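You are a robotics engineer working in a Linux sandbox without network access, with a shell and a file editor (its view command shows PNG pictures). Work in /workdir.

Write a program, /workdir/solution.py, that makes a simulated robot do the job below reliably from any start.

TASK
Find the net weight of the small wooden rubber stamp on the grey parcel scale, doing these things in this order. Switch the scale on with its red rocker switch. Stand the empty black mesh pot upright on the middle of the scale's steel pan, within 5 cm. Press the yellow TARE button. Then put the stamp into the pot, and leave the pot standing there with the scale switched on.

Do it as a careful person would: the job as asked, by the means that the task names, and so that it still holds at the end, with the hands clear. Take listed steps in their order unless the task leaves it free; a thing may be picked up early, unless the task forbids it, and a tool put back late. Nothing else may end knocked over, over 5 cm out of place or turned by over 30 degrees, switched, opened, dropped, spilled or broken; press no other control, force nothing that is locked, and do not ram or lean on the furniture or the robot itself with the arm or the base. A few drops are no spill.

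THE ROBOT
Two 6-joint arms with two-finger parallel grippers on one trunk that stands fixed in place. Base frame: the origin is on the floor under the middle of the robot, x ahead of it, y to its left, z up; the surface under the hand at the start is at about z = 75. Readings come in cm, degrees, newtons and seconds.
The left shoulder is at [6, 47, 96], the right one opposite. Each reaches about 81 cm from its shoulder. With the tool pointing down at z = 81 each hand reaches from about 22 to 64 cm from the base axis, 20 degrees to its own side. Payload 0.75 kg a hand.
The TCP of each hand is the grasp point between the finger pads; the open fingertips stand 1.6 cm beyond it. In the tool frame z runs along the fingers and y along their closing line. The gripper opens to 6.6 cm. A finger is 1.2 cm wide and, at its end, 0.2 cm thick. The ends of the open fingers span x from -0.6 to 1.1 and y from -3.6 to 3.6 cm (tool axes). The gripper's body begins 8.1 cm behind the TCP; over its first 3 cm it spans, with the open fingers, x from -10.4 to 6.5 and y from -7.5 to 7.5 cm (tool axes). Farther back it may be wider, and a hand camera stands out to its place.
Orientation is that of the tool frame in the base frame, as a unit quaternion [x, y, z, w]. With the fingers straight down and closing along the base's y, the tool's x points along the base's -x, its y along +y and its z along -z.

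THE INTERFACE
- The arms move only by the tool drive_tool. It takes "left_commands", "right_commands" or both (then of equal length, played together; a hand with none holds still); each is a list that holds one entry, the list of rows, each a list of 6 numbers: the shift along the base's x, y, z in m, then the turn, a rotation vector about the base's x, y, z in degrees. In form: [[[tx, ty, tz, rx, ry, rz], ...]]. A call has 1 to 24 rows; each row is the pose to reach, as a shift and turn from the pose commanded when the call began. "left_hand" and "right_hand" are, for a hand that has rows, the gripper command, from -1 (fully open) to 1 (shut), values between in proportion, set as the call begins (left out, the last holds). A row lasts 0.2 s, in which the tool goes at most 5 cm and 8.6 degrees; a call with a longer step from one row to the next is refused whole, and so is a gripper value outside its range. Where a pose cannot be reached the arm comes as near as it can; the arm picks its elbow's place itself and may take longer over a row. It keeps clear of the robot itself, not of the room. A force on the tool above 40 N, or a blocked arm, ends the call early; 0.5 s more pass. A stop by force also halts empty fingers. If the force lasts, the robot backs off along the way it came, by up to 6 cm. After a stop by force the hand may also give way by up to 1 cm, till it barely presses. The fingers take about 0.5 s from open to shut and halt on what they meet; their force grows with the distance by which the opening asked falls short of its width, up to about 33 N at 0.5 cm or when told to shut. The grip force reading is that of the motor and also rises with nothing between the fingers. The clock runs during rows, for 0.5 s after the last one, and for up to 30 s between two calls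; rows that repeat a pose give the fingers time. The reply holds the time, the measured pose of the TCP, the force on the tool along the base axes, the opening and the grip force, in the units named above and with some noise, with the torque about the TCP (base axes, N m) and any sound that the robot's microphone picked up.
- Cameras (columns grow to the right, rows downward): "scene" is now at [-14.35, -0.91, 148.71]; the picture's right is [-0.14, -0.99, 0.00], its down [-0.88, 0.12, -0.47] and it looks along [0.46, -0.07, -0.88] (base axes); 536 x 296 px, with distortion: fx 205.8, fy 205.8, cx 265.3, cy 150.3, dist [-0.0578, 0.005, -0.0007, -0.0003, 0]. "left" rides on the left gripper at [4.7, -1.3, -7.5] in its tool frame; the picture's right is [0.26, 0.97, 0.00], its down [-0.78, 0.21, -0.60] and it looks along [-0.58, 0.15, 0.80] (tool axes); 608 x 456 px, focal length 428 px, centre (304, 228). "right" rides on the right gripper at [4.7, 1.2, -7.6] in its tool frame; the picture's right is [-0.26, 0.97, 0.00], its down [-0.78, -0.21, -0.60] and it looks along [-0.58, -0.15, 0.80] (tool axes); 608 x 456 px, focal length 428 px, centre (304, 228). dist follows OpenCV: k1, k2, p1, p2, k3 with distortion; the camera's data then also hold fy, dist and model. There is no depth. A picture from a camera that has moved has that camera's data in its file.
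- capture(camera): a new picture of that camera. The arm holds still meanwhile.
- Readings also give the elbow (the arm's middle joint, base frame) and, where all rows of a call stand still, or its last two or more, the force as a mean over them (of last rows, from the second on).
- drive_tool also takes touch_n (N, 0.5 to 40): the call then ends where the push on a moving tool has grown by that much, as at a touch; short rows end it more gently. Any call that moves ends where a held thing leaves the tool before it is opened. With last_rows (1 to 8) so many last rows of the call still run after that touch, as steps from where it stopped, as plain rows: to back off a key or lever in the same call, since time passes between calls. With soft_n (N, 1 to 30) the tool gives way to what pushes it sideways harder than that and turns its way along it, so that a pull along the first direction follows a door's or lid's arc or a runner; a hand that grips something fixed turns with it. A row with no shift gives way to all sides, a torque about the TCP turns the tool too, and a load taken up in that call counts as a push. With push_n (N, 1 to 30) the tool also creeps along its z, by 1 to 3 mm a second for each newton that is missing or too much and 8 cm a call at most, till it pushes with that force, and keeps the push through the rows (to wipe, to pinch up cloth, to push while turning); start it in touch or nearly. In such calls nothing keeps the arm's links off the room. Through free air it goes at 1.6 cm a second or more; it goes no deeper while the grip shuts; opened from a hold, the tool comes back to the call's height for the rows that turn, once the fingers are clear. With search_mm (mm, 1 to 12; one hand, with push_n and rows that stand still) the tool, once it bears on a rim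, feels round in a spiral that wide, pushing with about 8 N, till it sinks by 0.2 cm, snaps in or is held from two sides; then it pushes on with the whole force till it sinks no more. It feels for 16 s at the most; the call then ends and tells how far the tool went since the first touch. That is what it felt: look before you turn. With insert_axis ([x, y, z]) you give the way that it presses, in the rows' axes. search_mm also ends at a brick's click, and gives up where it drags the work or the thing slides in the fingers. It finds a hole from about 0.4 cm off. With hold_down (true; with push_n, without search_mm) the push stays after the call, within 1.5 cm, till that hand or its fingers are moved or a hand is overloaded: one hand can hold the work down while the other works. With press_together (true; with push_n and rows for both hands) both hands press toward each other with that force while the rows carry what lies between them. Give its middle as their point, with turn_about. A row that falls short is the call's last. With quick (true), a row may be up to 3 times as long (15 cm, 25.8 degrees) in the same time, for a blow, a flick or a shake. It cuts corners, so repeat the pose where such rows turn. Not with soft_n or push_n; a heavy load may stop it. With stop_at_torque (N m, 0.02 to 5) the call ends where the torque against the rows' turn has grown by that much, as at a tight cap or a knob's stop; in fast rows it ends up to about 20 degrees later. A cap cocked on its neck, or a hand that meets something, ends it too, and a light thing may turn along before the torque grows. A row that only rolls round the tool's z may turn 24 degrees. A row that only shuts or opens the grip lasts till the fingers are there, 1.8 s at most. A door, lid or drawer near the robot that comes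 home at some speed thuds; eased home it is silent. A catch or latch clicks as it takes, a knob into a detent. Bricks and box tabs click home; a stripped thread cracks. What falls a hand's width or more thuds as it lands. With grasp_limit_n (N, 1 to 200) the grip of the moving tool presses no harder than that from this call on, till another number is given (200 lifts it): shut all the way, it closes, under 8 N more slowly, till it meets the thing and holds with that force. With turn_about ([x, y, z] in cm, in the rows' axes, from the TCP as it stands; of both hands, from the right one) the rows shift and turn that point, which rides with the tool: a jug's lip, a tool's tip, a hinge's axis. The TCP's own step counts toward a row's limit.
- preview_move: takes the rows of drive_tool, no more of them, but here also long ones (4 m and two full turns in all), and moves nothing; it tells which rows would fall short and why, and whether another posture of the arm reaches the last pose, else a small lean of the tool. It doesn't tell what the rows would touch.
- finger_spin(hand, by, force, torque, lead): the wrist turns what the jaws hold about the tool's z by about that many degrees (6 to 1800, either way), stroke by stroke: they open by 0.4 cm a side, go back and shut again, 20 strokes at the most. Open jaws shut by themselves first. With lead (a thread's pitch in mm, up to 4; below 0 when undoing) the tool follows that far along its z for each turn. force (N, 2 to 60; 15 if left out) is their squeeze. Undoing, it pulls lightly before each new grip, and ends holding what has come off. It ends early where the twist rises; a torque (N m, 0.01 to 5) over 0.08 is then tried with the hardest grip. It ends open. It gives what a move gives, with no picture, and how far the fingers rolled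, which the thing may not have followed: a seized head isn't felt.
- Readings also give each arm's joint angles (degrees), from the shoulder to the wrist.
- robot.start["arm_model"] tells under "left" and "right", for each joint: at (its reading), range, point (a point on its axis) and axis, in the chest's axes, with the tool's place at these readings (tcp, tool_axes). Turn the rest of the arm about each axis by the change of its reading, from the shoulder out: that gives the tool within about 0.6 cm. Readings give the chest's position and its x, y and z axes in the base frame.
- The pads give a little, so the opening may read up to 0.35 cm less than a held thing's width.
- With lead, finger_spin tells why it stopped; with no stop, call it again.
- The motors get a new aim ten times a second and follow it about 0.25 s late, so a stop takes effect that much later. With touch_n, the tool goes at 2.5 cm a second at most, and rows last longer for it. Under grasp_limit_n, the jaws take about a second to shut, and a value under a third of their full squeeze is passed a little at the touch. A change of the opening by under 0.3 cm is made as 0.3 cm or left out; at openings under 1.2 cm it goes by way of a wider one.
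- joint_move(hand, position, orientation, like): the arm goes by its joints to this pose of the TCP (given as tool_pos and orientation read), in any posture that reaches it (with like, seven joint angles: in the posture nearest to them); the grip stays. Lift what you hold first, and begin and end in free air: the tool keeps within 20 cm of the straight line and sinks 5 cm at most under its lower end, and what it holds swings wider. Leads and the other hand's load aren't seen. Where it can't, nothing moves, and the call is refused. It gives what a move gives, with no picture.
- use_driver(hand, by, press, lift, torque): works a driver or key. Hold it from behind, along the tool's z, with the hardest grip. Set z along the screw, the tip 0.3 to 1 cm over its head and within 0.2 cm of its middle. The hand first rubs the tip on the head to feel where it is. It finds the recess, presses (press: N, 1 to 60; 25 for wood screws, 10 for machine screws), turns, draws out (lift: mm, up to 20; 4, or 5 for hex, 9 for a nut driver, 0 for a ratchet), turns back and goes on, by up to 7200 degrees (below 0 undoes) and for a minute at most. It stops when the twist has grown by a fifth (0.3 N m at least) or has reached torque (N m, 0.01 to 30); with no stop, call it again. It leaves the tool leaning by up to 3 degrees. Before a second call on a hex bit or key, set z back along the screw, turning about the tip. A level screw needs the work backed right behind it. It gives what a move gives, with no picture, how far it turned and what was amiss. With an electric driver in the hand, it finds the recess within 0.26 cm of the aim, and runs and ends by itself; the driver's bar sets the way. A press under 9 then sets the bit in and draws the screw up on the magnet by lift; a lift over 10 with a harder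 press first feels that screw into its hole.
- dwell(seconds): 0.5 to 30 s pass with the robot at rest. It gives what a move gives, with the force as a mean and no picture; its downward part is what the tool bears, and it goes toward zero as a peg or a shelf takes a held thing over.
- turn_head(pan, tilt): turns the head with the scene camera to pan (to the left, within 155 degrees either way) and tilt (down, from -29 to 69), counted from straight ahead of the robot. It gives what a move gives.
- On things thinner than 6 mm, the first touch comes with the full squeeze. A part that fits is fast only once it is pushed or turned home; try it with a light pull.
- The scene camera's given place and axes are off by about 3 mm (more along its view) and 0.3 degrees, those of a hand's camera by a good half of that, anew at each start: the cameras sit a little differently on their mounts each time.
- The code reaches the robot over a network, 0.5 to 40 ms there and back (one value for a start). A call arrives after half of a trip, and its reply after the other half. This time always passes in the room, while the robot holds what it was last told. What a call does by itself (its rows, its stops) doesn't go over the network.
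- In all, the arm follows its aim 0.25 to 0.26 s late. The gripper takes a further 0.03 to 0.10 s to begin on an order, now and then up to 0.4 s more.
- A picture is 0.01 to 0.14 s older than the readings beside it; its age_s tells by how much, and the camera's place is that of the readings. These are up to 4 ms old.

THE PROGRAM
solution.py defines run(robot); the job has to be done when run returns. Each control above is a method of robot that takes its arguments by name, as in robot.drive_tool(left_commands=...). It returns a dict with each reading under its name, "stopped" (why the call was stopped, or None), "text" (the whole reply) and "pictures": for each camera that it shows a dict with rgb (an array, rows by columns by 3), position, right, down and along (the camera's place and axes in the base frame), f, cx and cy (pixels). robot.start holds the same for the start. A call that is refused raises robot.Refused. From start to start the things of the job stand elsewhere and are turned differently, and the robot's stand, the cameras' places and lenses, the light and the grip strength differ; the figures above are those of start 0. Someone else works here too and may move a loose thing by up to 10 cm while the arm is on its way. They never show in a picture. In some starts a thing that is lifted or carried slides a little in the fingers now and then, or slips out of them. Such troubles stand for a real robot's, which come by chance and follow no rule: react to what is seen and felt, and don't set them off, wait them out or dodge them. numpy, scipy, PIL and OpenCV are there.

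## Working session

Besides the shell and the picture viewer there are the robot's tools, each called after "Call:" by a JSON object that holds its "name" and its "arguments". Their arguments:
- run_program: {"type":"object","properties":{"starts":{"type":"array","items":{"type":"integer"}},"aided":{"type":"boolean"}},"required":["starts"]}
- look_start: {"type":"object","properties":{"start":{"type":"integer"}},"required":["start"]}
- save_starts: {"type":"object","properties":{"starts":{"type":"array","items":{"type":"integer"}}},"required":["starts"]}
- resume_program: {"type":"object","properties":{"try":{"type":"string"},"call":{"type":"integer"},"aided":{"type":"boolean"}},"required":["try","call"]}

Start 0 reads:
time: 0.0
left_tool_pos: [30.96, 17.28, 106.42]
left_orientation: [0.0, 1.0, 0.004, -0.003]
left_wrist_force: [0.0, 0.0, -0.2]
left_wrist_torque: [0.01, 0.04, 0.01]
left_opening: 6.6
left_grasp_force: 0.1
left_joint angles: [50.0, 6.0, 0.0, 81.8, 0.0, 92.9, 49.9]
left_elbow: [11.8, 40.09, 125.21]
right_tool_pos: [32.22, -14.73, 103.31]
right_orientation: [0.0, 1.0, -0.006, -0.004]
right_wrist_force: [1.2, 0.1, 0.6]
right_wrist_torque: [0.03, 0.01, 0.01]
right_opening: 6.6
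right_grasp_force: 0.1
right_joint angles: [50.9, 11.6, 0.0, 80.1, 0.0, 89.1, 50.9]
right_elbow: [13.5, -37.8, 124.19]
chest position: [-0.0, -0.02, 95.98]
chest axes: [[1.0, -0.0002, 0.0], [0.0002, 1.0, 0.0], [0.0, 0.0, 1.0]]
head pan, tilt: [-8.1, 62.1]
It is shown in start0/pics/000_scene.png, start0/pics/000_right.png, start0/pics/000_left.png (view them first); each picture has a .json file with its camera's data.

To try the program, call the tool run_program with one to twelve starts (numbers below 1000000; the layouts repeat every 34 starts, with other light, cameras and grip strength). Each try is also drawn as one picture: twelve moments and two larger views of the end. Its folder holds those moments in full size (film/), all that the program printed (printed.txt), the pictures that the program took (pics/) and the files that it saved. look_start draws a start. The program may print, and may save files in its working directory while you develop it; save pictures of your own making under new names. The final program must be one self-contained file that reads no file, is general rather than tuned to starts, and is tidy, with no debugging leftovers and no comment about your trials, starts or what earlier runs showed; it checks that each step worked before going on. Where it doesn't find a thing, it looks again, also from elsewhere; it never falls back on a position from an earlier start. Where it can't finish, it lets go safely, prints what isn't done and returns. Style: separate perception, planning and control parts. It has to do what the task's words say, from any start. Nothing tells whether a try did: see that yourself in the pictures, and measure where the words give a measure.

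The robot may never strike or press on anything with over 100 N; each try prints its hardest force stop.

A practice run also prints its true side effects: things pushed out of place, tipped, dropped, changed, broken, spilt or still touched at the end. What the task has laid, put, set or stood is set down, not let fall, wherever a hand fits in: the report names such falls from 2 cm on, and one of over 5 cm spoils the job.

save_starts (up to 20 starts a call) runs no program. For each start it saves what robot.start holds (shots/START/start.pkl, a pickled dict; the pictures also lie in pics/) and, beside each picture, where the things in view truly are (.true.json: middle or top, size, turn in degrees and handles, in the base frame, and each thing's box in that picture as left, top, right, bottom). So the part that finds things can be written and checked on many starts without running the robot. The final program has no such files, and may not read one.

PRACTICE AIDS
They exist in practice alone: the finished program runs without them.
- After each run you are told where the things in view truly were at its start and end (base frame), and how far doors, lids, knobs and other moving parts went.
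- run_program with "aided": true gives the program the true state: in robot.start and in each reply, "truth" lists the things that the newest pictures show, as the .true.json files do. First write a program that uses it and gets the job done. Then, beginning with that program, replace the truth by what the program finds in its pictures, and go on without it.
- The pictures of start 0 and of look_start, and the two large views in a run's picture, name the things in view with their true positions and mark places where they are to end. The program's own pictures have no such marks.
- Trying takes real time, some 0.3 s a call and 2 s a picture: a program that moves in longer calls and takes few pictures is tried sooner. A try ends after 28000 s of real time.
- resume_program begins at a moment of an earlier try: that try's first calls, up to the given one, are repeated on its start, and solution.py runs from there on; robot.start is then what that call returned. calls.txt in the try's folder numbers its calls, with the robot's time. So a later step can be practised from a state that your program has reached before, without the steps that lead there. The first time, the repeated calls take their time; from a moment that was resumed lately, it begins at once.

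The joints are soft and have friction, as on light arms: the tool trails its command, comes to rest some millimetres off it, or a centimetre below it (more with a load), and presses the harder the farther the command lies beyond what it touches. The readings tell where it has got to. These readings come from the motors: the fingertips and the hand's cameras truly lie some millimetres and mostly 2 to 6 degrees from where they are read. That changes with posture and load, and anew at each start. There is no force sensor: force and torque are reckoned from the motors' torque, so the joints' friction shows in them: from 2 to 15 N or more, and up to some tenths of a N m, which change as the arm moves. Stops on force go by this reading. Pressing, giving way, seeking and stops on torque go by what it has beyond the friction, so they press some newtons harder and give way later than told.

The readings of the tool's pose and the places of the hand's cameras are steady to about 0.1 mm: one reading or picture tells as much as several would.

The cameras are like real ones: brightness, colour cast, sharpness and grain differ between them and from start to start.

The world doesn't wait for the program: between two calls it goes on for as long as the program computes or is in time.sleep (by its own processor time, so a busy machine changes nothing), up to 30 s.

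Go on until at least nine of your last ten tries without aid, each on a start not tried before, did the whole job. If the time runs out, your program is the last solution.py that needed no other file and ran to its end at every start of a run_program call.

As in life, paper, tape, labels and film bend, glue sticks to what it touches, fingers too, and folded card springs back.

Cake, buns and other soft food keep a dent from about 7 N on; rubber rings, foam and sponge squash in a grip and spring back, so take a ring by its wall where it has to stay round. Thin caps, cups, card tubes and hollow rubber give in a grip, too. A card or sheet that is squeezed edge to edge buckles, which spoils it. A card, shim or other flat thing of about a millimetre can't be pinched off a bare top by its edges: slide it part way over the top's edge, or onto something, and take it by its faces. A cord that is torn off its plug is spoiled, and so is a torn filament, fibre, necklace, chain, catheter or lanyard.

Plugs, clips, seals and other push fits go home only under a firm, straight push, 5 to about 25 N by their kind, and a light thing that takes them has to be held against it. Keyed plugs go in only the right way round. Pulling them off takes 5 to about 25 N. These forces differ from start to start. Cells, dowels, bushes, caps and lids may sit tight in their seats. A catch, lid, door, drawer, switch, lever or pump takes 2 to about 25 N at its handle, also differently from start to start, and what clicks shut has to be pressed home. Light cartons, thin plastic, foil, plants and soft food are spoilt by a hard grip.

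```bash
cd /workdir; ls -laR . | head -50; cat start0/pics/*.json; nproc; free -g; python3 -c "import cv2, scipy, numpy, sys; print(cv2.__version__, scipy.__version__, numpy.__version__, sys.version)"; pip list 2>/dev/null
```

```text
.:
total 16
drwxr-xr-x  4 agent agent 4096 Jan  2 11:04 .
drwxr-xr-x 22 root  root  4096 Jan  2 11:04 ..
drwxr-xr-x  2 agent agent 4096 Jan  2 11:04 pics
drwxr-xr-x  3 agent agent 4096 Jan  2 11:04 start0

./pics:
total 8
drwxr-xr-x 2 agent agent 4096 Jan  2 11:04 .
drwxr-xr-x 4 agent agent 4096 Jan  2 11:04 ..

./start0:
total 12
drwxr-xr-x 3 agent agent 4096 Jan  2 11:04 .
drwxr-xr-x 4 agent agent 4096 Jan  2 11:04 ..
drwxr-xr-x 2 agent agent 4096 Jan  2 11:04 pics

./start0/pics:
total 1012
drwxr-xr-x 2 agent agent   4096 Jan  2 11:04 .
drwxr-xr-x 3 agent agent   4096 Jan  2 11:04 ..
-rw-r--r-- 1 agent agent    193 Jan  1  1970 000_left.json
-rw-r--r-- 1 agent agent 386635 Jan  1  1970 000_left.png
-rw-r--r-- 1 agent agent    197 Jan  1  1970 000_right.json
-rw-r--r-- 1 agent agent 377343 Jan  1  1970 000_right.png
-rw-r--r-- 1 agent agent    275 Jan  1  1970 000_scene.json
-rw-r--r-- 1 agent agent 244027 Jan  1  1970 000_scene.png
{"position": [26.26, 15.91, 113.98], "right": [-0.257, 0.9664, 0.01], "down": [0.7806, 0.2015, 0.5915], "along": [0.5697, 0.1598, -0.8062], "f": 428.2, "cx": 304.0, "cy": 228.0, "age_s": 0.048}{"position": [27.54, -13.38, 110.95], "right": [0.2549, 0.9668, -0.014], "down": [0.7814, -0.1974, 0.5919], "along": [0.5696, -0.1619, -0.8059], "f": 428.2, "cx": 304.0, "cy": 228.0, "age_s": 0.05}{"position": [-14.35, -0.91, 148.71], "right": [-0.1414, -0.9899, 0.0], "down": [-0.875, 0.125, -0.4676], "along": [0.4629, -0.0661, -0.8839], "f": 205.8, "cx": 265.3, "cy": 150.3, "fy": 205.8, "dist": [-0.0578, 0.005, -0.0007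, -0.0003, 0], "model": "radial", "age_s": 0.026}2
               total        used        free      shared  buff/cache   available
Mem:               3           0           3           0           0           3
Swap:              0           0           0
4.12.0 1.16.1 2.3.5 3.13.15 (main, Aug  5 2026, 12:25:43) [GCC 15.3.0]
```

View /workdir/start0/pics/000_scene.png

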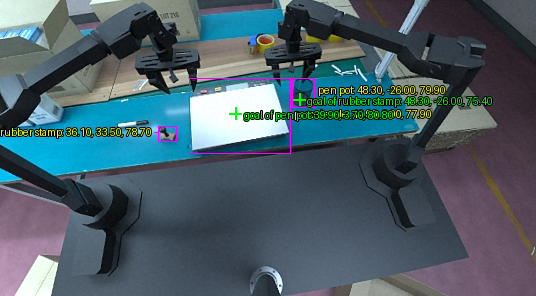

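View /workdir/start0/pics/000_right.png

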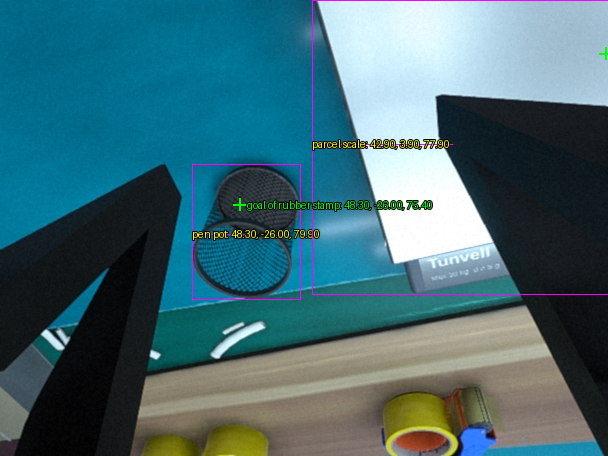

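View /workdir/start0/pics/000_left.png

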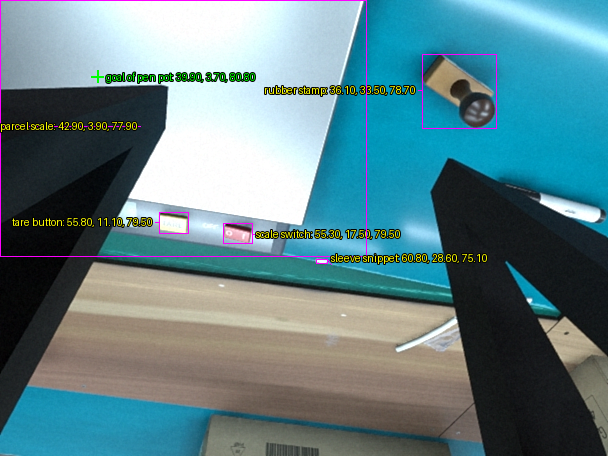

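Call:
{"name": "save_starts", "arguments": {"starts": [0,1,2,3,4,5,6,7,8,9,10,11,12,13,14,15,16,17,18,19]}}

```text
shots/0: start.pkl, pics/000_scene.true.json, pics/000_right.true.json, pics/000_left.true.json
shots/1: start.pkl, pics/000_scene.true.json, pics/000_right.true.json, pics/000_left.true.json
shots/2: start.pkl, pics/000_scene.true.json, pics/000_right.true.json, pics/000_left.true.json
shots/3: start.pkl, pics/000_scene.true.json, pics/000_right.true.json, pics/000_left.true.json
shots/4: start.pkl, pics/000_scene.true.json, pics/000_right.true.json, pics/000_left.true.json
shots/5: start.pkl, pics/000_scene.true.json, pics/000_right.true.json, pics/000_left.true.json
shots/6: start.pkl, pics/000_scene.true.json, pics/000_right.true.json, pics/000_left.true.json
shots/7: start.pkl, pics/000_scene.true.json, pics/000_right.true.json, pics/000_left.true.json
shots/8: start.pkl, pics/000_scene.true.json, pics/000_right.true.json, pics/000_left.true.json
shots/9: start.pkl, pics/000_scene.true.json, pics/000_right.true.json, pics/000_left.true.json
shots/10: start.pkl, pics/000_scene.true.json, pics/000_right.true.json, pics/000_left.true.json
shots/11: start.pkl, pics/000_scene.true.json, pics/000_right.true.json, pics/000_left.true.json
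shots/12: start.pkl, pics/000_scene.true.json, pics/000_right.true.json, pics/000_left.true.json
shots/13: start.pkl, pics/000_scene.true.json, pics/000_right.true.json, pics/000_left.true.json
shots/14: start.pkl, pics/000_scene.true.json, pics/000_right.true.json, pics/000_left.true.json
shots/15: start.pkl, pics/000_scene.true.json, pics/000_right.true.json, pics/000_left.true.json
shots/16: start.pkl, pics/000_scene.true.json, pics/000_right.true.json, pics/000_left.true.json
shots/17: start.pkl, pics/000_scene.true.json, pics/000_right.true.json, pics/000_left.true.json
shots/18: start.pkl, pics/000_scene.true.json, pics/000_right.true.json, pics/000_left.true.json
shots/19: start.pkl, pics/000_scene.true.json, pics/000_right.true.json, pics/000_left.true.json
```

Call:
{"name": "look_start", "arguments": {"start": 1}}

```text
time: 0.0
left_tool_pos: [27.77, 8.6, 108.88]
left_orientation: [0.001, 1.0, 0.005, -0.003]
left_wrist_force: [1.0, 0.1, 0.2]
left_wrist_torque: [0.01, 0.02, 0.0]
left_opening: 6.61
left_grasp_force: 0.2
left_joint angles: [60.5, 18.2, 0.0, 59.9, 0.0, 102.6, 60.4]
left_elbow: [13.39, 33.9, 122.71]
right_tool_pos: [31.98, -15.15, 103.36]
right_orientation: [0.0, 1.0, -0.004, -0.004]
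right_wrist_force: [-0.2, -1.1, 0.0]
right_wrist_torque: [-0.05, 0.04, 0.0]
right_opening: 6.61
right_grasp_force: 0.2
right_joint angles: [50.8, 10.6, 0.0, 81.4, 0.1, 88.7, 50.7]
right_elbow: [13.18, -38.19, 124.41]
chest position: [-0.01, 0.0, 95.98]
chest axes: [[1.0, -0.0002, 0.0], [0.0002, 1.0, 0.0], [0.0, 0.0, 1.0]]
head pan, tilt: [24.4, 50.6]
pictures: runs/002_start1/pics/000_scene.png, runs/002_start1/pics/000_right.png, runs/002_start1/pics/000_left.png
```

```bash
cd /workdir; ls -R shots/0; for f in shots/0/pics/*.true.json; do echo $f; cat $f; echo; done; python3 -c "
import pickle
d=pickle.load(open('shots/0/start.pkl','rb'))
for k,v in d.items():
    if k=='pictures':
        for c,p in v.items(): print(c,{kk:(vv if kk!='rgb' else vv.shape) for kk,vv in p.items()})
    else: print(k,repr(v))
"
```

```text
shots/0:
pics
start.pkl

shots/0/pics:
000_left.json
000_left.png
000_left.true.json
000_right.json
000_right.png
000_right.true.json
000_scene.json
000_scene.png
000_scene.true.json
shots/0/pics/000_left.true.json
{"time_s": 0.0, "things": [{"name": "scale switch", "centre": [55.3, 17.5, 79.5], "moves": "turns", "axis": [-1.0, -0.07, 0.0], "pivot": [55.3, 17.5, 79.4], "now": -8.0, "shut_open": [-8.0, 8.0], "box": [223, 223, 252, 243]}, {"name": "pen pot", "centre": [48.3, -26.0, 79.9], "size": [8.0, 8.0, 9.8], "yaw": -51.0, "tilt": 0, "foot_top_z": [75.0, 84.8]}, {"name": "scale platter", "top": [39.9, 3.7, 80.8], "size": [37.0, 26.0], "yaw": 94.0}, {"name": "tare button", "centre": [55.8, 11.1, 79.5], "handles": [[55.8, 11.1, 79.8]], "moves": "slides", "axis": [0.0, 0.0, -1.0], "now": -0.0, "shut_open": [0.0, 0.3], "box": [159, 212, 188, 233]}, {"name": "rubber stamp", "centre": [36.1, 33.5, 78.7], "size": [6.0, 2.8, 7.5], "yaw": -105.0, "tilt": 0, "foot_top_z":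 [75.0, 82.5], "box": [422, 54, 496, 128]}, {"name": "pen pot", "top": [48.3, -26.0, 75.4], "size": [5.5, 5.5], "yaw": -51.0}, {"name": "parcel scale", "centre": [42.9, 3.9, 77.9], "size": [38.0, 33.0, 5.8], "yaw": 94.0, "tilt": 0, "foot_top_z": [75.0, 80.8], "box": [0, 0, 366, 256]}, {"name": "sleeve snippet", "centre": [60.8, 28.6, 75.1], "size": [1.4, 0.7, 0.2], "yaw": -90.0, "tilt": 0, "foot_top_z": [75.0, 75.2], "box": [316, 259, 327, 263]}]}
shots/0/pics/000_right.true.json
{"time_s": 0.0, "things": [{"name": "scale switch", "centre": [55.3, 17.5, 79.5], "moves": "turns", "axis": [-1.0, -0.07, 0.0], "pivot": [55.3, 17.5, 79.4], "now": -8.0, "shut_open": [-8.0, 8.0]}, {"name": "pen pot", "centre": [48.3, -26.0, 79.9], "size": [8.0, 8.0, 9.8], "yaw": -51.0, "tilt": 0, "foot_top_z": [75.0, 84.8], "box": [192, 164, 300, 299]}, {"name": "scale platter", "top": [39.9, 3.7, 80.8], "size": [37.0, 26.0], "yaw": 94.0}, {"name": "tare button", "centre": [55.8, 11.1, 79.5], "handles": [[55.8, 11.1, 79.8]], "moves": "slides", "axis": [0.0, 0.0, -1.0], "now": -0.0, "shut_open": [0.0, 0.3]}, {"name": "rubber stamp", "centre": [36.1, 33.5, 78.7], "size": [6.0, 2.8, 7.5], "yaw": -105.0, "tilt": 0, "foot_top_z": [75.0, 82.5]}, {"name": "pen pot", "top": [48.3, -26.0, 75.4], "size": [5.5, 5.5], "yaw": -51.0}, {"name": "parcel scale", "centre": [42.9, 3.9, 77.9], "size": [38.0, 33.0, 5.8], "yaw": 94.0, "tilt": 0, "foot_top_z": [75.0, 80.8], "box": [312, 0, 608, 294]}, {"name": "sleeve snippet", "centre": [60.8, 28.6, 75.1], "size": [1.4, 0.7, 0.2], "yaw": -90.0, "tilt": 0, "foot_top_z": [75.0, 75.2]}]}
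shots/0/pics/000_scene.true.json
{"time_s": 0.0, "things": [{"name": "scale switch", "centre": [55.3, 17.5, 79.5], "moves": "turns", "axis": [-1.0, -0.07, 0.0], "pivot": [55.3, 17.5, 79.4], "now": -8.0, "shut_open": [-8.0, 8.0]}, {"name": "pen pot", "centre": [48.3, -26.0, 79.9], "size": [8.0, 8.0, 9.8], "yaw": -51.0, "tilt": 0, "foot_top_z": [75.0, 84.8], "box": [292, 78, 314, 107]}, {"name": "scale platter", "top": [39.9, 3.7, 80.8], "size": [37.0, 26.0], "yaw": 94.0}, {"name": "tare button", "centre": [55.8, 11.1, 79.5], "handles": [[55.8, 11.1, 79.8]], "moves": "slides", "axis": [0.0, 0.0, -1.0], "now": -0.0, "shut_open": [0.0, 0.3]}, {"name": "rubber stamp", "centre": [36.1, 33.5, 78.7], "size": [6.0, 2.8, 7.5], "yaw": -105.0, "tilt": 0, "foot_top_z": [75.0, 82.5], "box": [158, 126, 176, 141]}, {"name": "pen pot", "top": [48.3, -26.0, 75.4], "size": [5.5, 5.5], "yaw": -51.0}, {"name": "parcel scale", "centre": [42.9, 3.9, 77.9], "size": [38.0, 33.0, 5.8], "yaw": 94.0, "tilt": 0, "foot_top_z": [75.0, 80.8], "box": [189, 78, 290, 153]}, {"name": "sleeve snippet", "centre": [60.8, 28.6, 75.1], "size": [1.4, 0.7, 0.2], "yaw": -90.0, "tilt": 0, "foot_top_z": [75.0, 75.2]}]}
stopped None
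text 'time: 0.0\nleft_tool_pos: [30.96, 17.28, 106.42]\nleft_orientation: [0.0, 1.0, 0.004, -0.003]\nleft_wrist_force: [0.0, 0.0, -0.2]\nleft_wrist_torque: [0.01, 0.04, 0.01]\nleft_opening: 6.6\nleft_grasp_force: 0.1\nleft_joint angles: [50.0, 6.0, 0.0, 81.8, 0.0, 92.9, 49.9]\nleft_elbow: [11.8, 40.09, 125.21]\nright_tool_pos: [32.22, -14.73, 103.31]\nright_orientation: [0.0, 1.0, -0.006, -0.004]\nright_wrist_force: [1.2, 0.1, 0.6]\nright_wrist_torque: [0.03, 0.01, 0.01]\nright_opening: 6.6\nright_grasp_force: 0.1\nright_joint angles: [50.9, 11.6, 0.0, 80.1, 0.0, 89.1, 50.9]\nright_elbow: [13.5, -37.8, 124.19]\nchest position: [-0.0, -0.02, 95.98]\nchest axes: [[1.0, -0.0002, 0.0], [0.0002, 1.0, 0.0], [0.0, 0.0, 1.0]]\nhead pan, tilt: [-8.1, 62.1]'
time 0.0
left_tool_pos [30.96, 17.28, 106.42]
left_orientation [0.0, 1.0, 0.004, -0.003]
left_wrist_force [0.0, 0.0, -0.2]
left_wrist_torque [0.01, 0.04, 0.01]
left_opening 6.6
left_grasp_force 0.1
left_joint angles [50.0, 6.0, 0.0, 81.8, 0.0, 92.9, 49.9]
left_elbow [11.8, 40.09, 125.21]
right_tool_pos [32.22, -14.73, 103.31]
right_orientation [0.0, 1.0, -0.006, -0.004]
right_wrist_force [1.2, 0.1, 0.6]
right_wrist_torque [0.03, 0.01, 0.01]
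right_opening 6.6
right_grasp_force 0.1
right_joint angles [50.9, 11.6, 0.0, 80.1, 0.0, 89.1, 50.9]
right_elbow [13.5, -37.8, 124.19]
chest position [-0.0, -0.02, 95.98]
chest axes [[1.0, -0.0002, 0.0], [0.0002, 1.0, 0.0], [0.0, 0.0, 1.0]]
head pan, tilt [-8.1, 62.1]
scene {'position': array([-14.35,  -0.91, 148.71]), 'right': array([-0.1414, -0.9899,  0.    ]), 'down': array([-0.875 ,  0.125 , -0.4676]), 'along': array([ 0.4629, -0.0661, -0.8839]), 'f': 205.8, 'cx': 265.3, 'cy': 150.3, 'fy': 205.8, 'dist': array([-0.0578,  0.005 , -0.0007, -0.0003,  0.    ]), 'model': 'radial', 'age_s': 0.026, 'rgb': (296, 536, 3)}
right {'position': array([ 27.54, -13.38, 110.95]), 'right': array([ 0.2549,  0.9668, -0.014 ]), 'down': array([ 0.7814, -0.1974,  0.5919]), 'along': array([ 0.5696, -0.1619, -0.8059]), 'f': 428.2, 'cx': 304.0, 'cy': 228.0, 'age_s': 0.05, 'rgb': (456, 608, 3)}
left {'position': array([ 26.26,  15.91, 113.98]), 'right': array([-0.257 ,  0.9664,  0.01  ]), 'down': array([0.7806, 0.2015, 0.5915]), 'along': array([ 0.5697,  0.1598, -0.8062]), 'f': 428.2, 'cx': 304.0, 'cy': 228.0, 'age_s': 0.048, 'rgb': (456, 608, 3)}
arm_model {'left': {'at': [49.96, 5.97, 0.0, 81.76, 0.03, 92.92, 49.93], 'range': [[-175.0, 175.0], [-104.0, 70.0], [0.0, 0.0], [2.0, 178.0], [-175.0, 175.0], [-105.0, 126.0], [-175.0, 175.0]], 'point': [[6.0, 47.0, -4.81], [6.0, 47.0, 0.0], [6.0, 47.0, 0.0], [11.82, 40.07, 29.22], [24.67, 24.77, 30.01], [31.1, 17.12, 30.4], [31.02, 17.21, 19.93]], 'axis': [[0.0, 0.0, -1.0], [0.7656, 0.6433, 0.0], [0.0, 0.0, 0.0], [0.7656, 0.6433, 0.0], [-0.6428, 0.765, -0.0395], [0.7656, 0.6433, -0.0006], [0.0078, -0.0085, 0.9999]], 'slides': [False, False, False, False, False, False, False], 'tcp': [30.95, 17.29, 10.43], 'tool_axes': [[-1.0, -0.0002, 0.007], [-0.0001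, 1.0, 0.0085], [-0.007, 0.0085, -0.9999]]}, 'right': {'at': [50.92, 11.62, 0.0, 80.1, -0.04, 89.1, 50.86], 'range': [[-175.0, 175.0], [-104.0, 70.0], [0.0, 0.0], [2.0, 178.0], [-175.0, 175.0], [-105.0, 126.0], [-175.0, 175.0]], 'point': [[6.0, -47.0, -4.8], [6.0, -47.0, 0.0], [6.0, -47.0, 0.0], [13.49, -37.78, 28.19], [26.09, -22.26, 27.59], [32.39, -14.5, 27.29], [32.3, -14.62, 16.81]], 'axis': [[0.0, 0.0, 1.0], [-0.7763, 0.6304, 0.0], [0.0, 0.0, 0.0], [-0.7763, 0.6304, 0.0], [0.6301, 0.776, -0.0299], [-0.7763, 0.6304, -0.0007], [-0.0085, -0.0115, -0.9999]], 'slides': [False, False, False, False, False, False, False], 'tcp': [32.23, -14.73, 7.31], 'tool_axes': [[-1.0, -0.0002, 0.0077], [-0.0003, 0.9999, -0.0115], [-0.0077, -0.0115, -0.9999]]}}
```

Call:
{"name": "save_starts", "arguments": {"starts": [20,21,22,23]}}

```text
shots/20: start.pkl, pics/000_scene.true.json, pics/000_right.true.json, pics/000_left.true.json
shots/21: start.pkl, pics/000_scene.true.json, pics/000_right.true.json, pics/000_left.true.json
shots/22: start.pkl, pics/000_scene.true.json, pics/000_right.true.json, pics/000_left.true.json
shots/23: start.pkl, pics/000_scene.true.json, pics/000_right.true.json, pics/000_left.true.json
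```

```bash
cd /workdir; cat > summ.py <<'E'
import json,pickle,glob,sys
for s in sorted(int(x.split('/')[1]) for x in glob.glob('shots/*')):
    T={}
    for c in ['scene','left','right']:
        for t in json.load(open(f'shots/{s}/pics/000_{c}.true.json'))['things']:
            if 'centre' in t or t['name']=='scale platter': T[t['name']]=t
    d=pickle.load(open(f'shots/{s}/start.pkl','rb'))
    def g(n):
        t=T.get(n)
        if not t: return n+' -'
        return f"{n.split()[-1]} {t.get('centre',t.get('top'))} {t.get('size','')} {t.get('yaw',t.get('now'))}"
    print(s,' | '.join(g(n) for n in ['scale platter','scale switch','tare button','pen pot','rubber stamp']), d['head pan, tilt'], [k for k in T if k not in ['scale platter','scale switch','tare button','pen pot','rubber stamp','parcel scale']])
E
python3 summ.py
python3 -c "
from PIL import Image
W=Image.new('RGB',(536*3,296*4))
for s in range(12):
    W.paste(Image.open(f'shots/{s}/pics/000_scene.png'),((s%3)*536,(s//3)*296))
W.save('m0.png')
W=Image.new('RGB',(536*3,296*3))
for s in range(12,20):
    W.paste(Image.open(f'shots/{s}/pics/000_scene.png'),((s%3)*536,((s-12)//3)*296))
W.save('m1.png')
"
```

```text
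0 platter [39.9, 3.7, 80.8] [37.0, 26.0] 94.0 | switch [55.3, 17.5, 79.5]  -8.0 | button [55.8, 11.1, 79.5]  -0.0 | pot [48.3, -26.0, 79.9] [8.0, 8.0, 9.8] -51.0 | stamp [36.1, 33.5, 78.7] [6.0, 2.8, 7.5] -105.0 [-8.1, 62.1] ['sleeve snippet']
1 platter [46.5, 8.4, 80.8] [37.0, 26.0] 2.0 | switch [59.7, -7.6, 79.5]  -8.0 | button [53.2, -7.8, 79.5]  -0.0 | pot [34.5, -18.7, 79.9] [8.0, 8.0, 9.8] 18.0 | stamp [33.9, 39.4, 78.7] [6.0, 2.8, 7.5] 164.0 [24.4, 50.6] []
2 platter [40.5, -0.7, 80.8] [37.0, 26.0] 174.0 | switch [29.5, 16.8, 79.5]  -8.0 | button [35.9, 16.2, 79.5]  -0.0 | pot [40.1, -28.9, 79.9] [8.0, 8.0, 9.8] -29.0 | stamp [55.3, 32.8, 78.7] [6.0, 2.8, 7.5] 59.0 [-16.9, 47.5] ['sleeve snippet']
3 platter [33.0, -4.9, 80.8] [37.0, 26.0] 89.0 | switch [49.5, 7.7, 79.5]  -8.0 | button [49.5, 1.2, 79.5]  -0.0 | pot [43.3, -43.9, 79.9] [8.0, 8.0, 9.8] 84.0 | stamp [37.6, 25.7, 78.7] [6.0, 2.8, 7.5] 141.0 [-21.9, 50.8] []
4 platter [41.3, 5.4, 80.8] [37.0, 26.0] 172.0 | switch [31.1, 23.5, 79.5]  -8.0 | button [37.5, 22.5, 79.5]  -0.0 | pot [42.3, -39.7, 79.9] [8.0, 8.0, 9.8] -93.0 | stamp [42.6, 36.8, 78.7] [6.0, 2.8, 7.5] -108.0 [-5.7, 51.2] ['sleeve snippet']
5 platter [50.6, 0.4, 80.8] [37.0, 26.0] -2.0 | scale switch - | tare button - | pot [40.1, -35.7, 79.9] [8.0, 8.0, 9.8] 119.0 | stamp [40.7, 24.0, 78.7] [6.0, 2.8, 7.5] -77.0 [-11.3, 51.2] []
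6 platter [56.5, -1.9, 81.0] [37.0, 26.0] -148.0 | switch [37.0, 5.2, 79.6]  -8.0 | button [42.5, 8.7, 79.6]  -0.0 | pot [46.5, -29.8, 79.9] [8.0, 8.0, 9.8] 177.0 | stamp [40.3, 34.4, 78.7] [6.0, 2.8, 7.5] -91.0 [12.9, 40.1] ['sleeve snippet']
7 platter [44.2, -3.9, 80.8] [37.0, 26.0] -174.0 | switch [29.9, 11.1, 79.5]  -8.0 | button [36.3, 11.8, 79.5]  -0.0 | pot [57.2, -31.2, 79.9] [8.0, 8.0, 9.8] -174.0 | stamp [53.2, 29.4, 78.7] [6.0, 2.8, 7.5] 112.0 [-5.2, 42.7] []
8 platter [39.5, -7.7, 80.8] [37.0, 26.0] -175.0 | switch [25.6, 7.6, 79.5]  -8.0 | button [32.0, 8.2, 79.5]  -0.0 | pot [45.3, -42.1, 79.9] [8.0, 8.0, 9.8] 73.0 | stamp [40.4, 25.9, 78.7] [6.0, 2.8, 7.5] -143.0 [-5.3, 51.0] ['sleeve snippet']
9 platter [46.7, 1.7, 80.8] [37.0, 26.0] -178.0 | switch [33.5, 17.6, 79.5]  -8.0 | button [39.9, 17.9, 79.5]  -0.0 | pot [47.9, -29.4, 79.9] [8.0, 8.0, 9.8] 147.0 | stamp [34.7, 30.5, 78.7] [6.0, 2.8, 7.5] -165.0 [-6.2, 47.2] ['sleeve snippet']
10 platter [47.2, 3.5, 80.8] [37.0, 26.0] 100.0 | switch [61.1, 18.9, 79.5]  -8.0 | button [62.3, 12.5, 79.5]  -0.0 | pot [56.8, -28.0, 79.9] [8.0, 8.0, 9.8] 157.0 | stamp [49.1, 30.0, 78.7] [6.0, 2.8, 7.5] 147.0 [14.9, 47.0] ['sleeve snippet', 'marker pen']
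11 platter [46.2, 5.2, 80.8] [37.0, 26.0] -12.0 | switch [55.1, -13.5, 79.5]  -8.0 | button [48.8, -12.1, 79.5]  -0.0 | pot [51.0, -36.0, 79.9] [8.0, 8.0, 9.8] 98.0 | stamp [59.5, 33.7, 78.7] [6.0, 2.8, 7.5] -104.0 [-12.1, 44.4] []
12 platter [58.3, 3.6, 81.0] [37.0, 26.0] -171.0 | switch [43.2, 17.7, 79.6]  -8.0 | button [49.6, 18.8, 79.6]  -0.0 | pot [56.0, -28.8, 79.9] [8.0, 8.0, 9.8] 169.0 | stamp [44.3, 41.5, 78.7] [6.0, 2.8, 7.5] 47.0 [16.5, 43.4] []
13 platter [43.5, 15.3, 80.8] [37.0, 26.0] -84.0 | switch [28.5, 1.0, 79.5]  -8.0 | button [27.8, 7.4, 79.5]  -0.0 | pot [40.0, -18.7, 79.9] [8.0, 8.0, 9.8] 36.0 | stamp [51.7, 44.4, 78.7] [6.0, 2.8, 7.5] -11.0 [-3.7, 47.3] ['sleeve snippet']
14 platter [43.7, 2.1, 80.8] [37.0, 26.0] -90.0 | switch [27.3, -10.6, 79.5]  -8.0 | button [27.3, -4.1, 79.5]  -0.0 | pot [43.5, -29.9, 79.9] [8.0, 8.0, 9.8] -56.0 | stamp [35.2, 39.0, 78.7] [6.0, 2.8, 7.5] 141.0 [18.4, 47.1] ['sleeve snippet']
15 platter [58.8, -0.3, 81.0] [37.0, 26.0] -77.0 | switch [45.7, -16.4, 79.8]  -8.0 | button [44.3, -10.1, 79.7]  -0.0 | pot [34.4, -32.8, 79.9] [8.0, 8.0, 9.8] 84.0 | stamp [42.0, 27.4, 78.7] [6.0, 2.8, 7.5] 33.0 [-4.1, 41.8] ['sleeve snippet']
16 platter [52.6, -2.6, 81.0] [37.0, 26.0] -98.0 | switch [34.6, -12.9, 79.6]  -8.0 | button [35.5, -6.5, 79.6]  -0.0 | pot [29.2, -29.1, 79.9] [8.0, 8.0, 9.8] -176.0 | stamp [41.6, 28.8, 78.7] [6.0, 2.8, 7.5] -82.0 [-4.6, 56.4] ['sleeve offcut']
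17 platter [53.2, 2.3, 80.8] [37.0, 26.0] -85.0 | switch [37.8, -11.6, 79.5]  -8.0 | button [37.3, -5.1, 79.5]  -0.0 | pot [45.0, -27.4, 79.9] [8.0, 8.0, 9.8] 172.0 | stamp [46.0, 28.8, 78.7] [6.0, 2.8, 7.5] 15.0 [-13.6, 47.6] []
18 platter [47.8, 9.6, 80.8] [37.0, 26.0] -80.0 | switch [33.8, -5.7, 79.5]  -8.0 | button [32.7, 0.7, 79.5]  -0.0 | pot [49.2, -24.6, 79.9] [8.0, 8.0, 9.8] -96.0 | stamp [52.3, 42.1, 78.7] [6.0, 2.8, 7.5] -169.0 [1.6, 61.1] ['sleeve snippet']
19 platter [38.8, -2.9, 80.8] [37.0, 26.0] 92.0 | switch [54.8, 10.3, 79.5]  -8.0 | button [55.0, 3.8, 79.5]  -0.0 | pot [49.9, -33.6, 79.9] [8.0, 8.0, 9.8] 99.0 | stamp [36.7, 33.3, 78.7] [6.0, 2.8, 7.5] -113.0 [-15.1, 43.8] []
20 platter [55.0, 0.4, 80.9] [37.0, 26.0] 117.0 | scale switch - | tare button - | pot [46.3, -30.3, 79.9] [8.0, 8.0, 9.8] -168.0 | stamp [34.7, 30.9, 78.7] [6.0, 2.8, 7.5] 116.0 [-9.4, 43.7] ['daylight lamp box', 'marker pen', 'long carton flap']
21 platter [43.6, -1.9, 80.9] [37.0, 26.0] 21.0 | switch [61.4, -12.5, 79.9]  -8.0 | button [55.3, -14.9, 79.8]  -0.0 | pot [34.6, -36.8, 79.9] [8.0, 8.0, 9.8] -119.0 | stamp [46.2, 27.2, 78.7] [6.0, 2.8, 7.5] -24.0 [-5.5, 48.6] ['sleeve snippet']
22 platter [52.0, 5.0, 80.8] [37.0, 26.0] -90.0 | switch [35.6, -7.7, 79.5]  -8.0 | button [35.6, -1.2, 79.5]  -0.0 | pot [31.8, -20.9, 79.9] [8.0, 8.0, 9.8] 39.0 | stamp [40.8, 37.5, 78.7] [6.0, 2.8, 7.5] 136.0 [-4.0, 58.3] ['sleeve snippet']
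23 platter [50.3, 8.3, 81.0] [37.0, 26.0] 3.0 | switch [63.8, -7.5, 79.8]  -8.0 | button [57.3, -7.8, 79.8]  -0.0 | pot [42.1, -31.8, 79.9] [8.0, 8.0, 9.8] -14.0 | stamp [44.9, 35.5, 78.7] [6.0, 2.8, 7.5] 90.0 [-12.4, 41.2] []
```

View /workdir/m0.png

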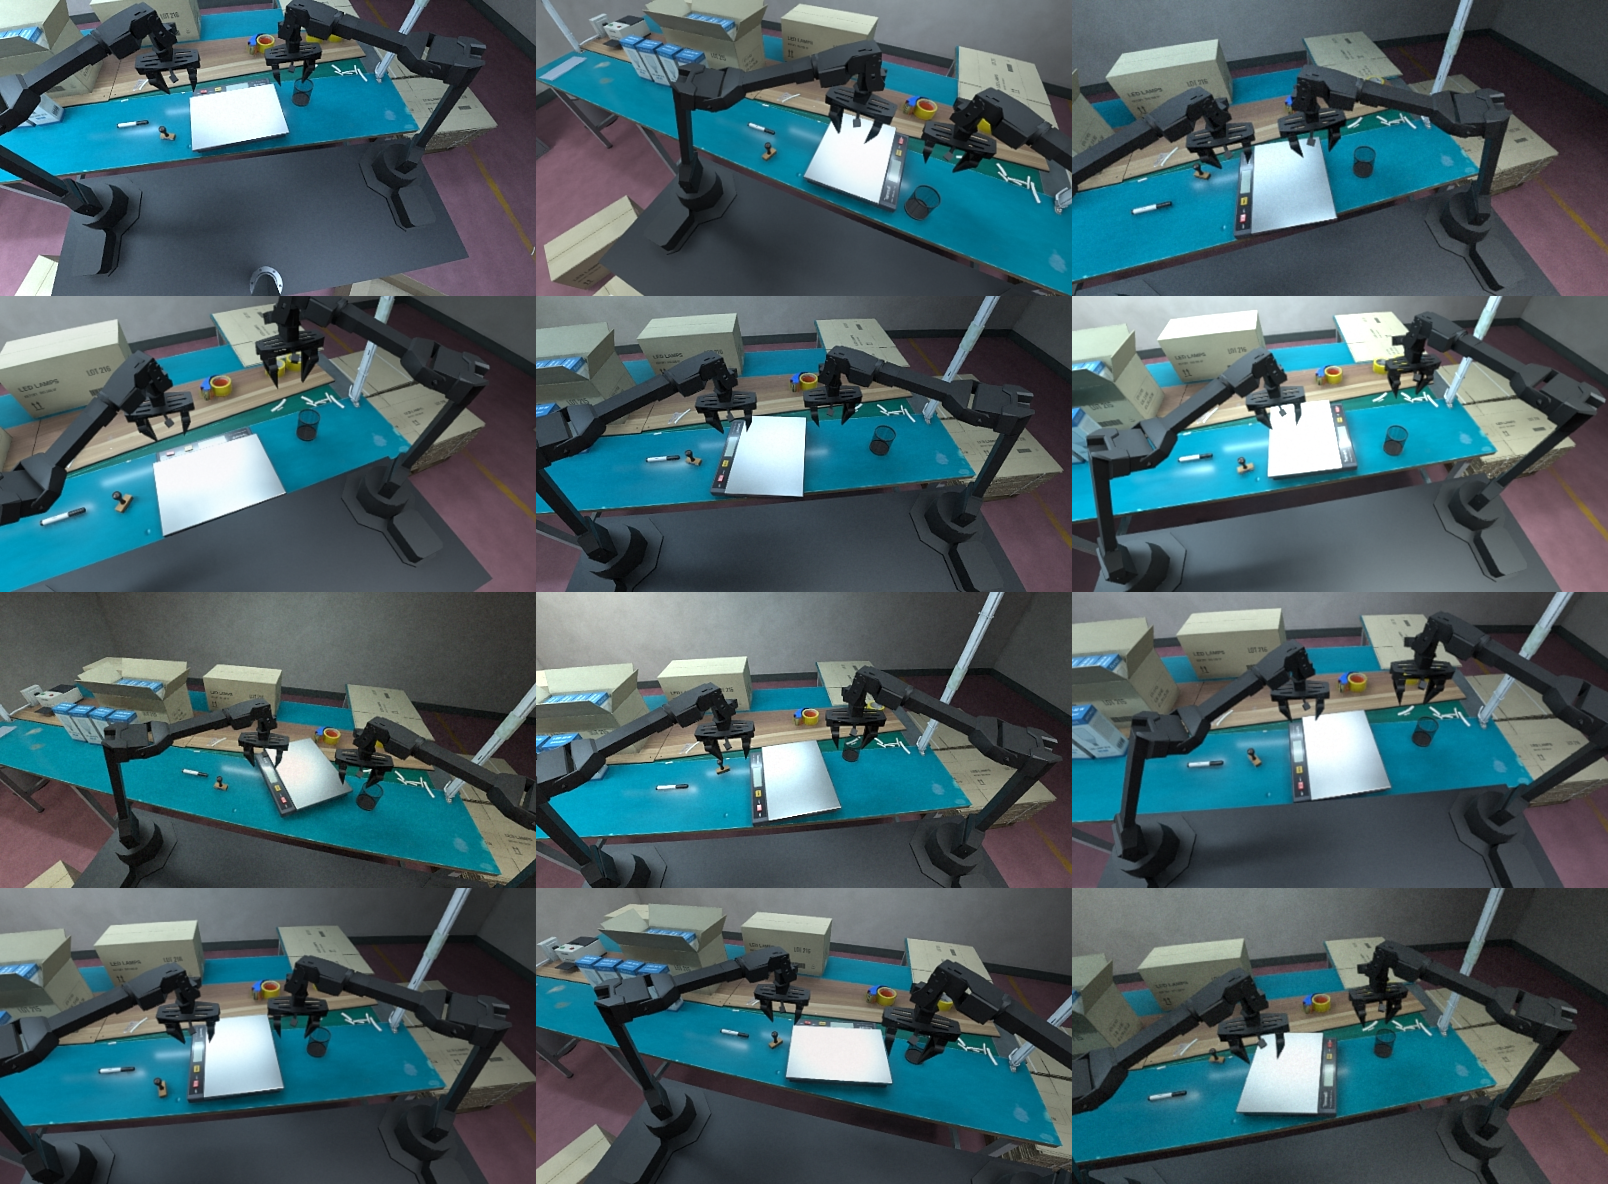

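```bash
cd /workdir; python3 -c "
from PIL import Image
for name,rng in (('m1',range(0,6)),('m2',range(6,12)),('m3',range(12,18))):
  W=Image.new('RGB',(456*4,342*3))
  for i,s in enumerate(rng):
    for j,c in enumerate(['right','left']):
        W.paste(Image.open(f'shots/{s}/pics/000_{c}.png').resize((456,342)),(((i%2)*2+j)*456,(i//2)*342))
  W.save(name+'.png')
"
```

```text
(no output)
```

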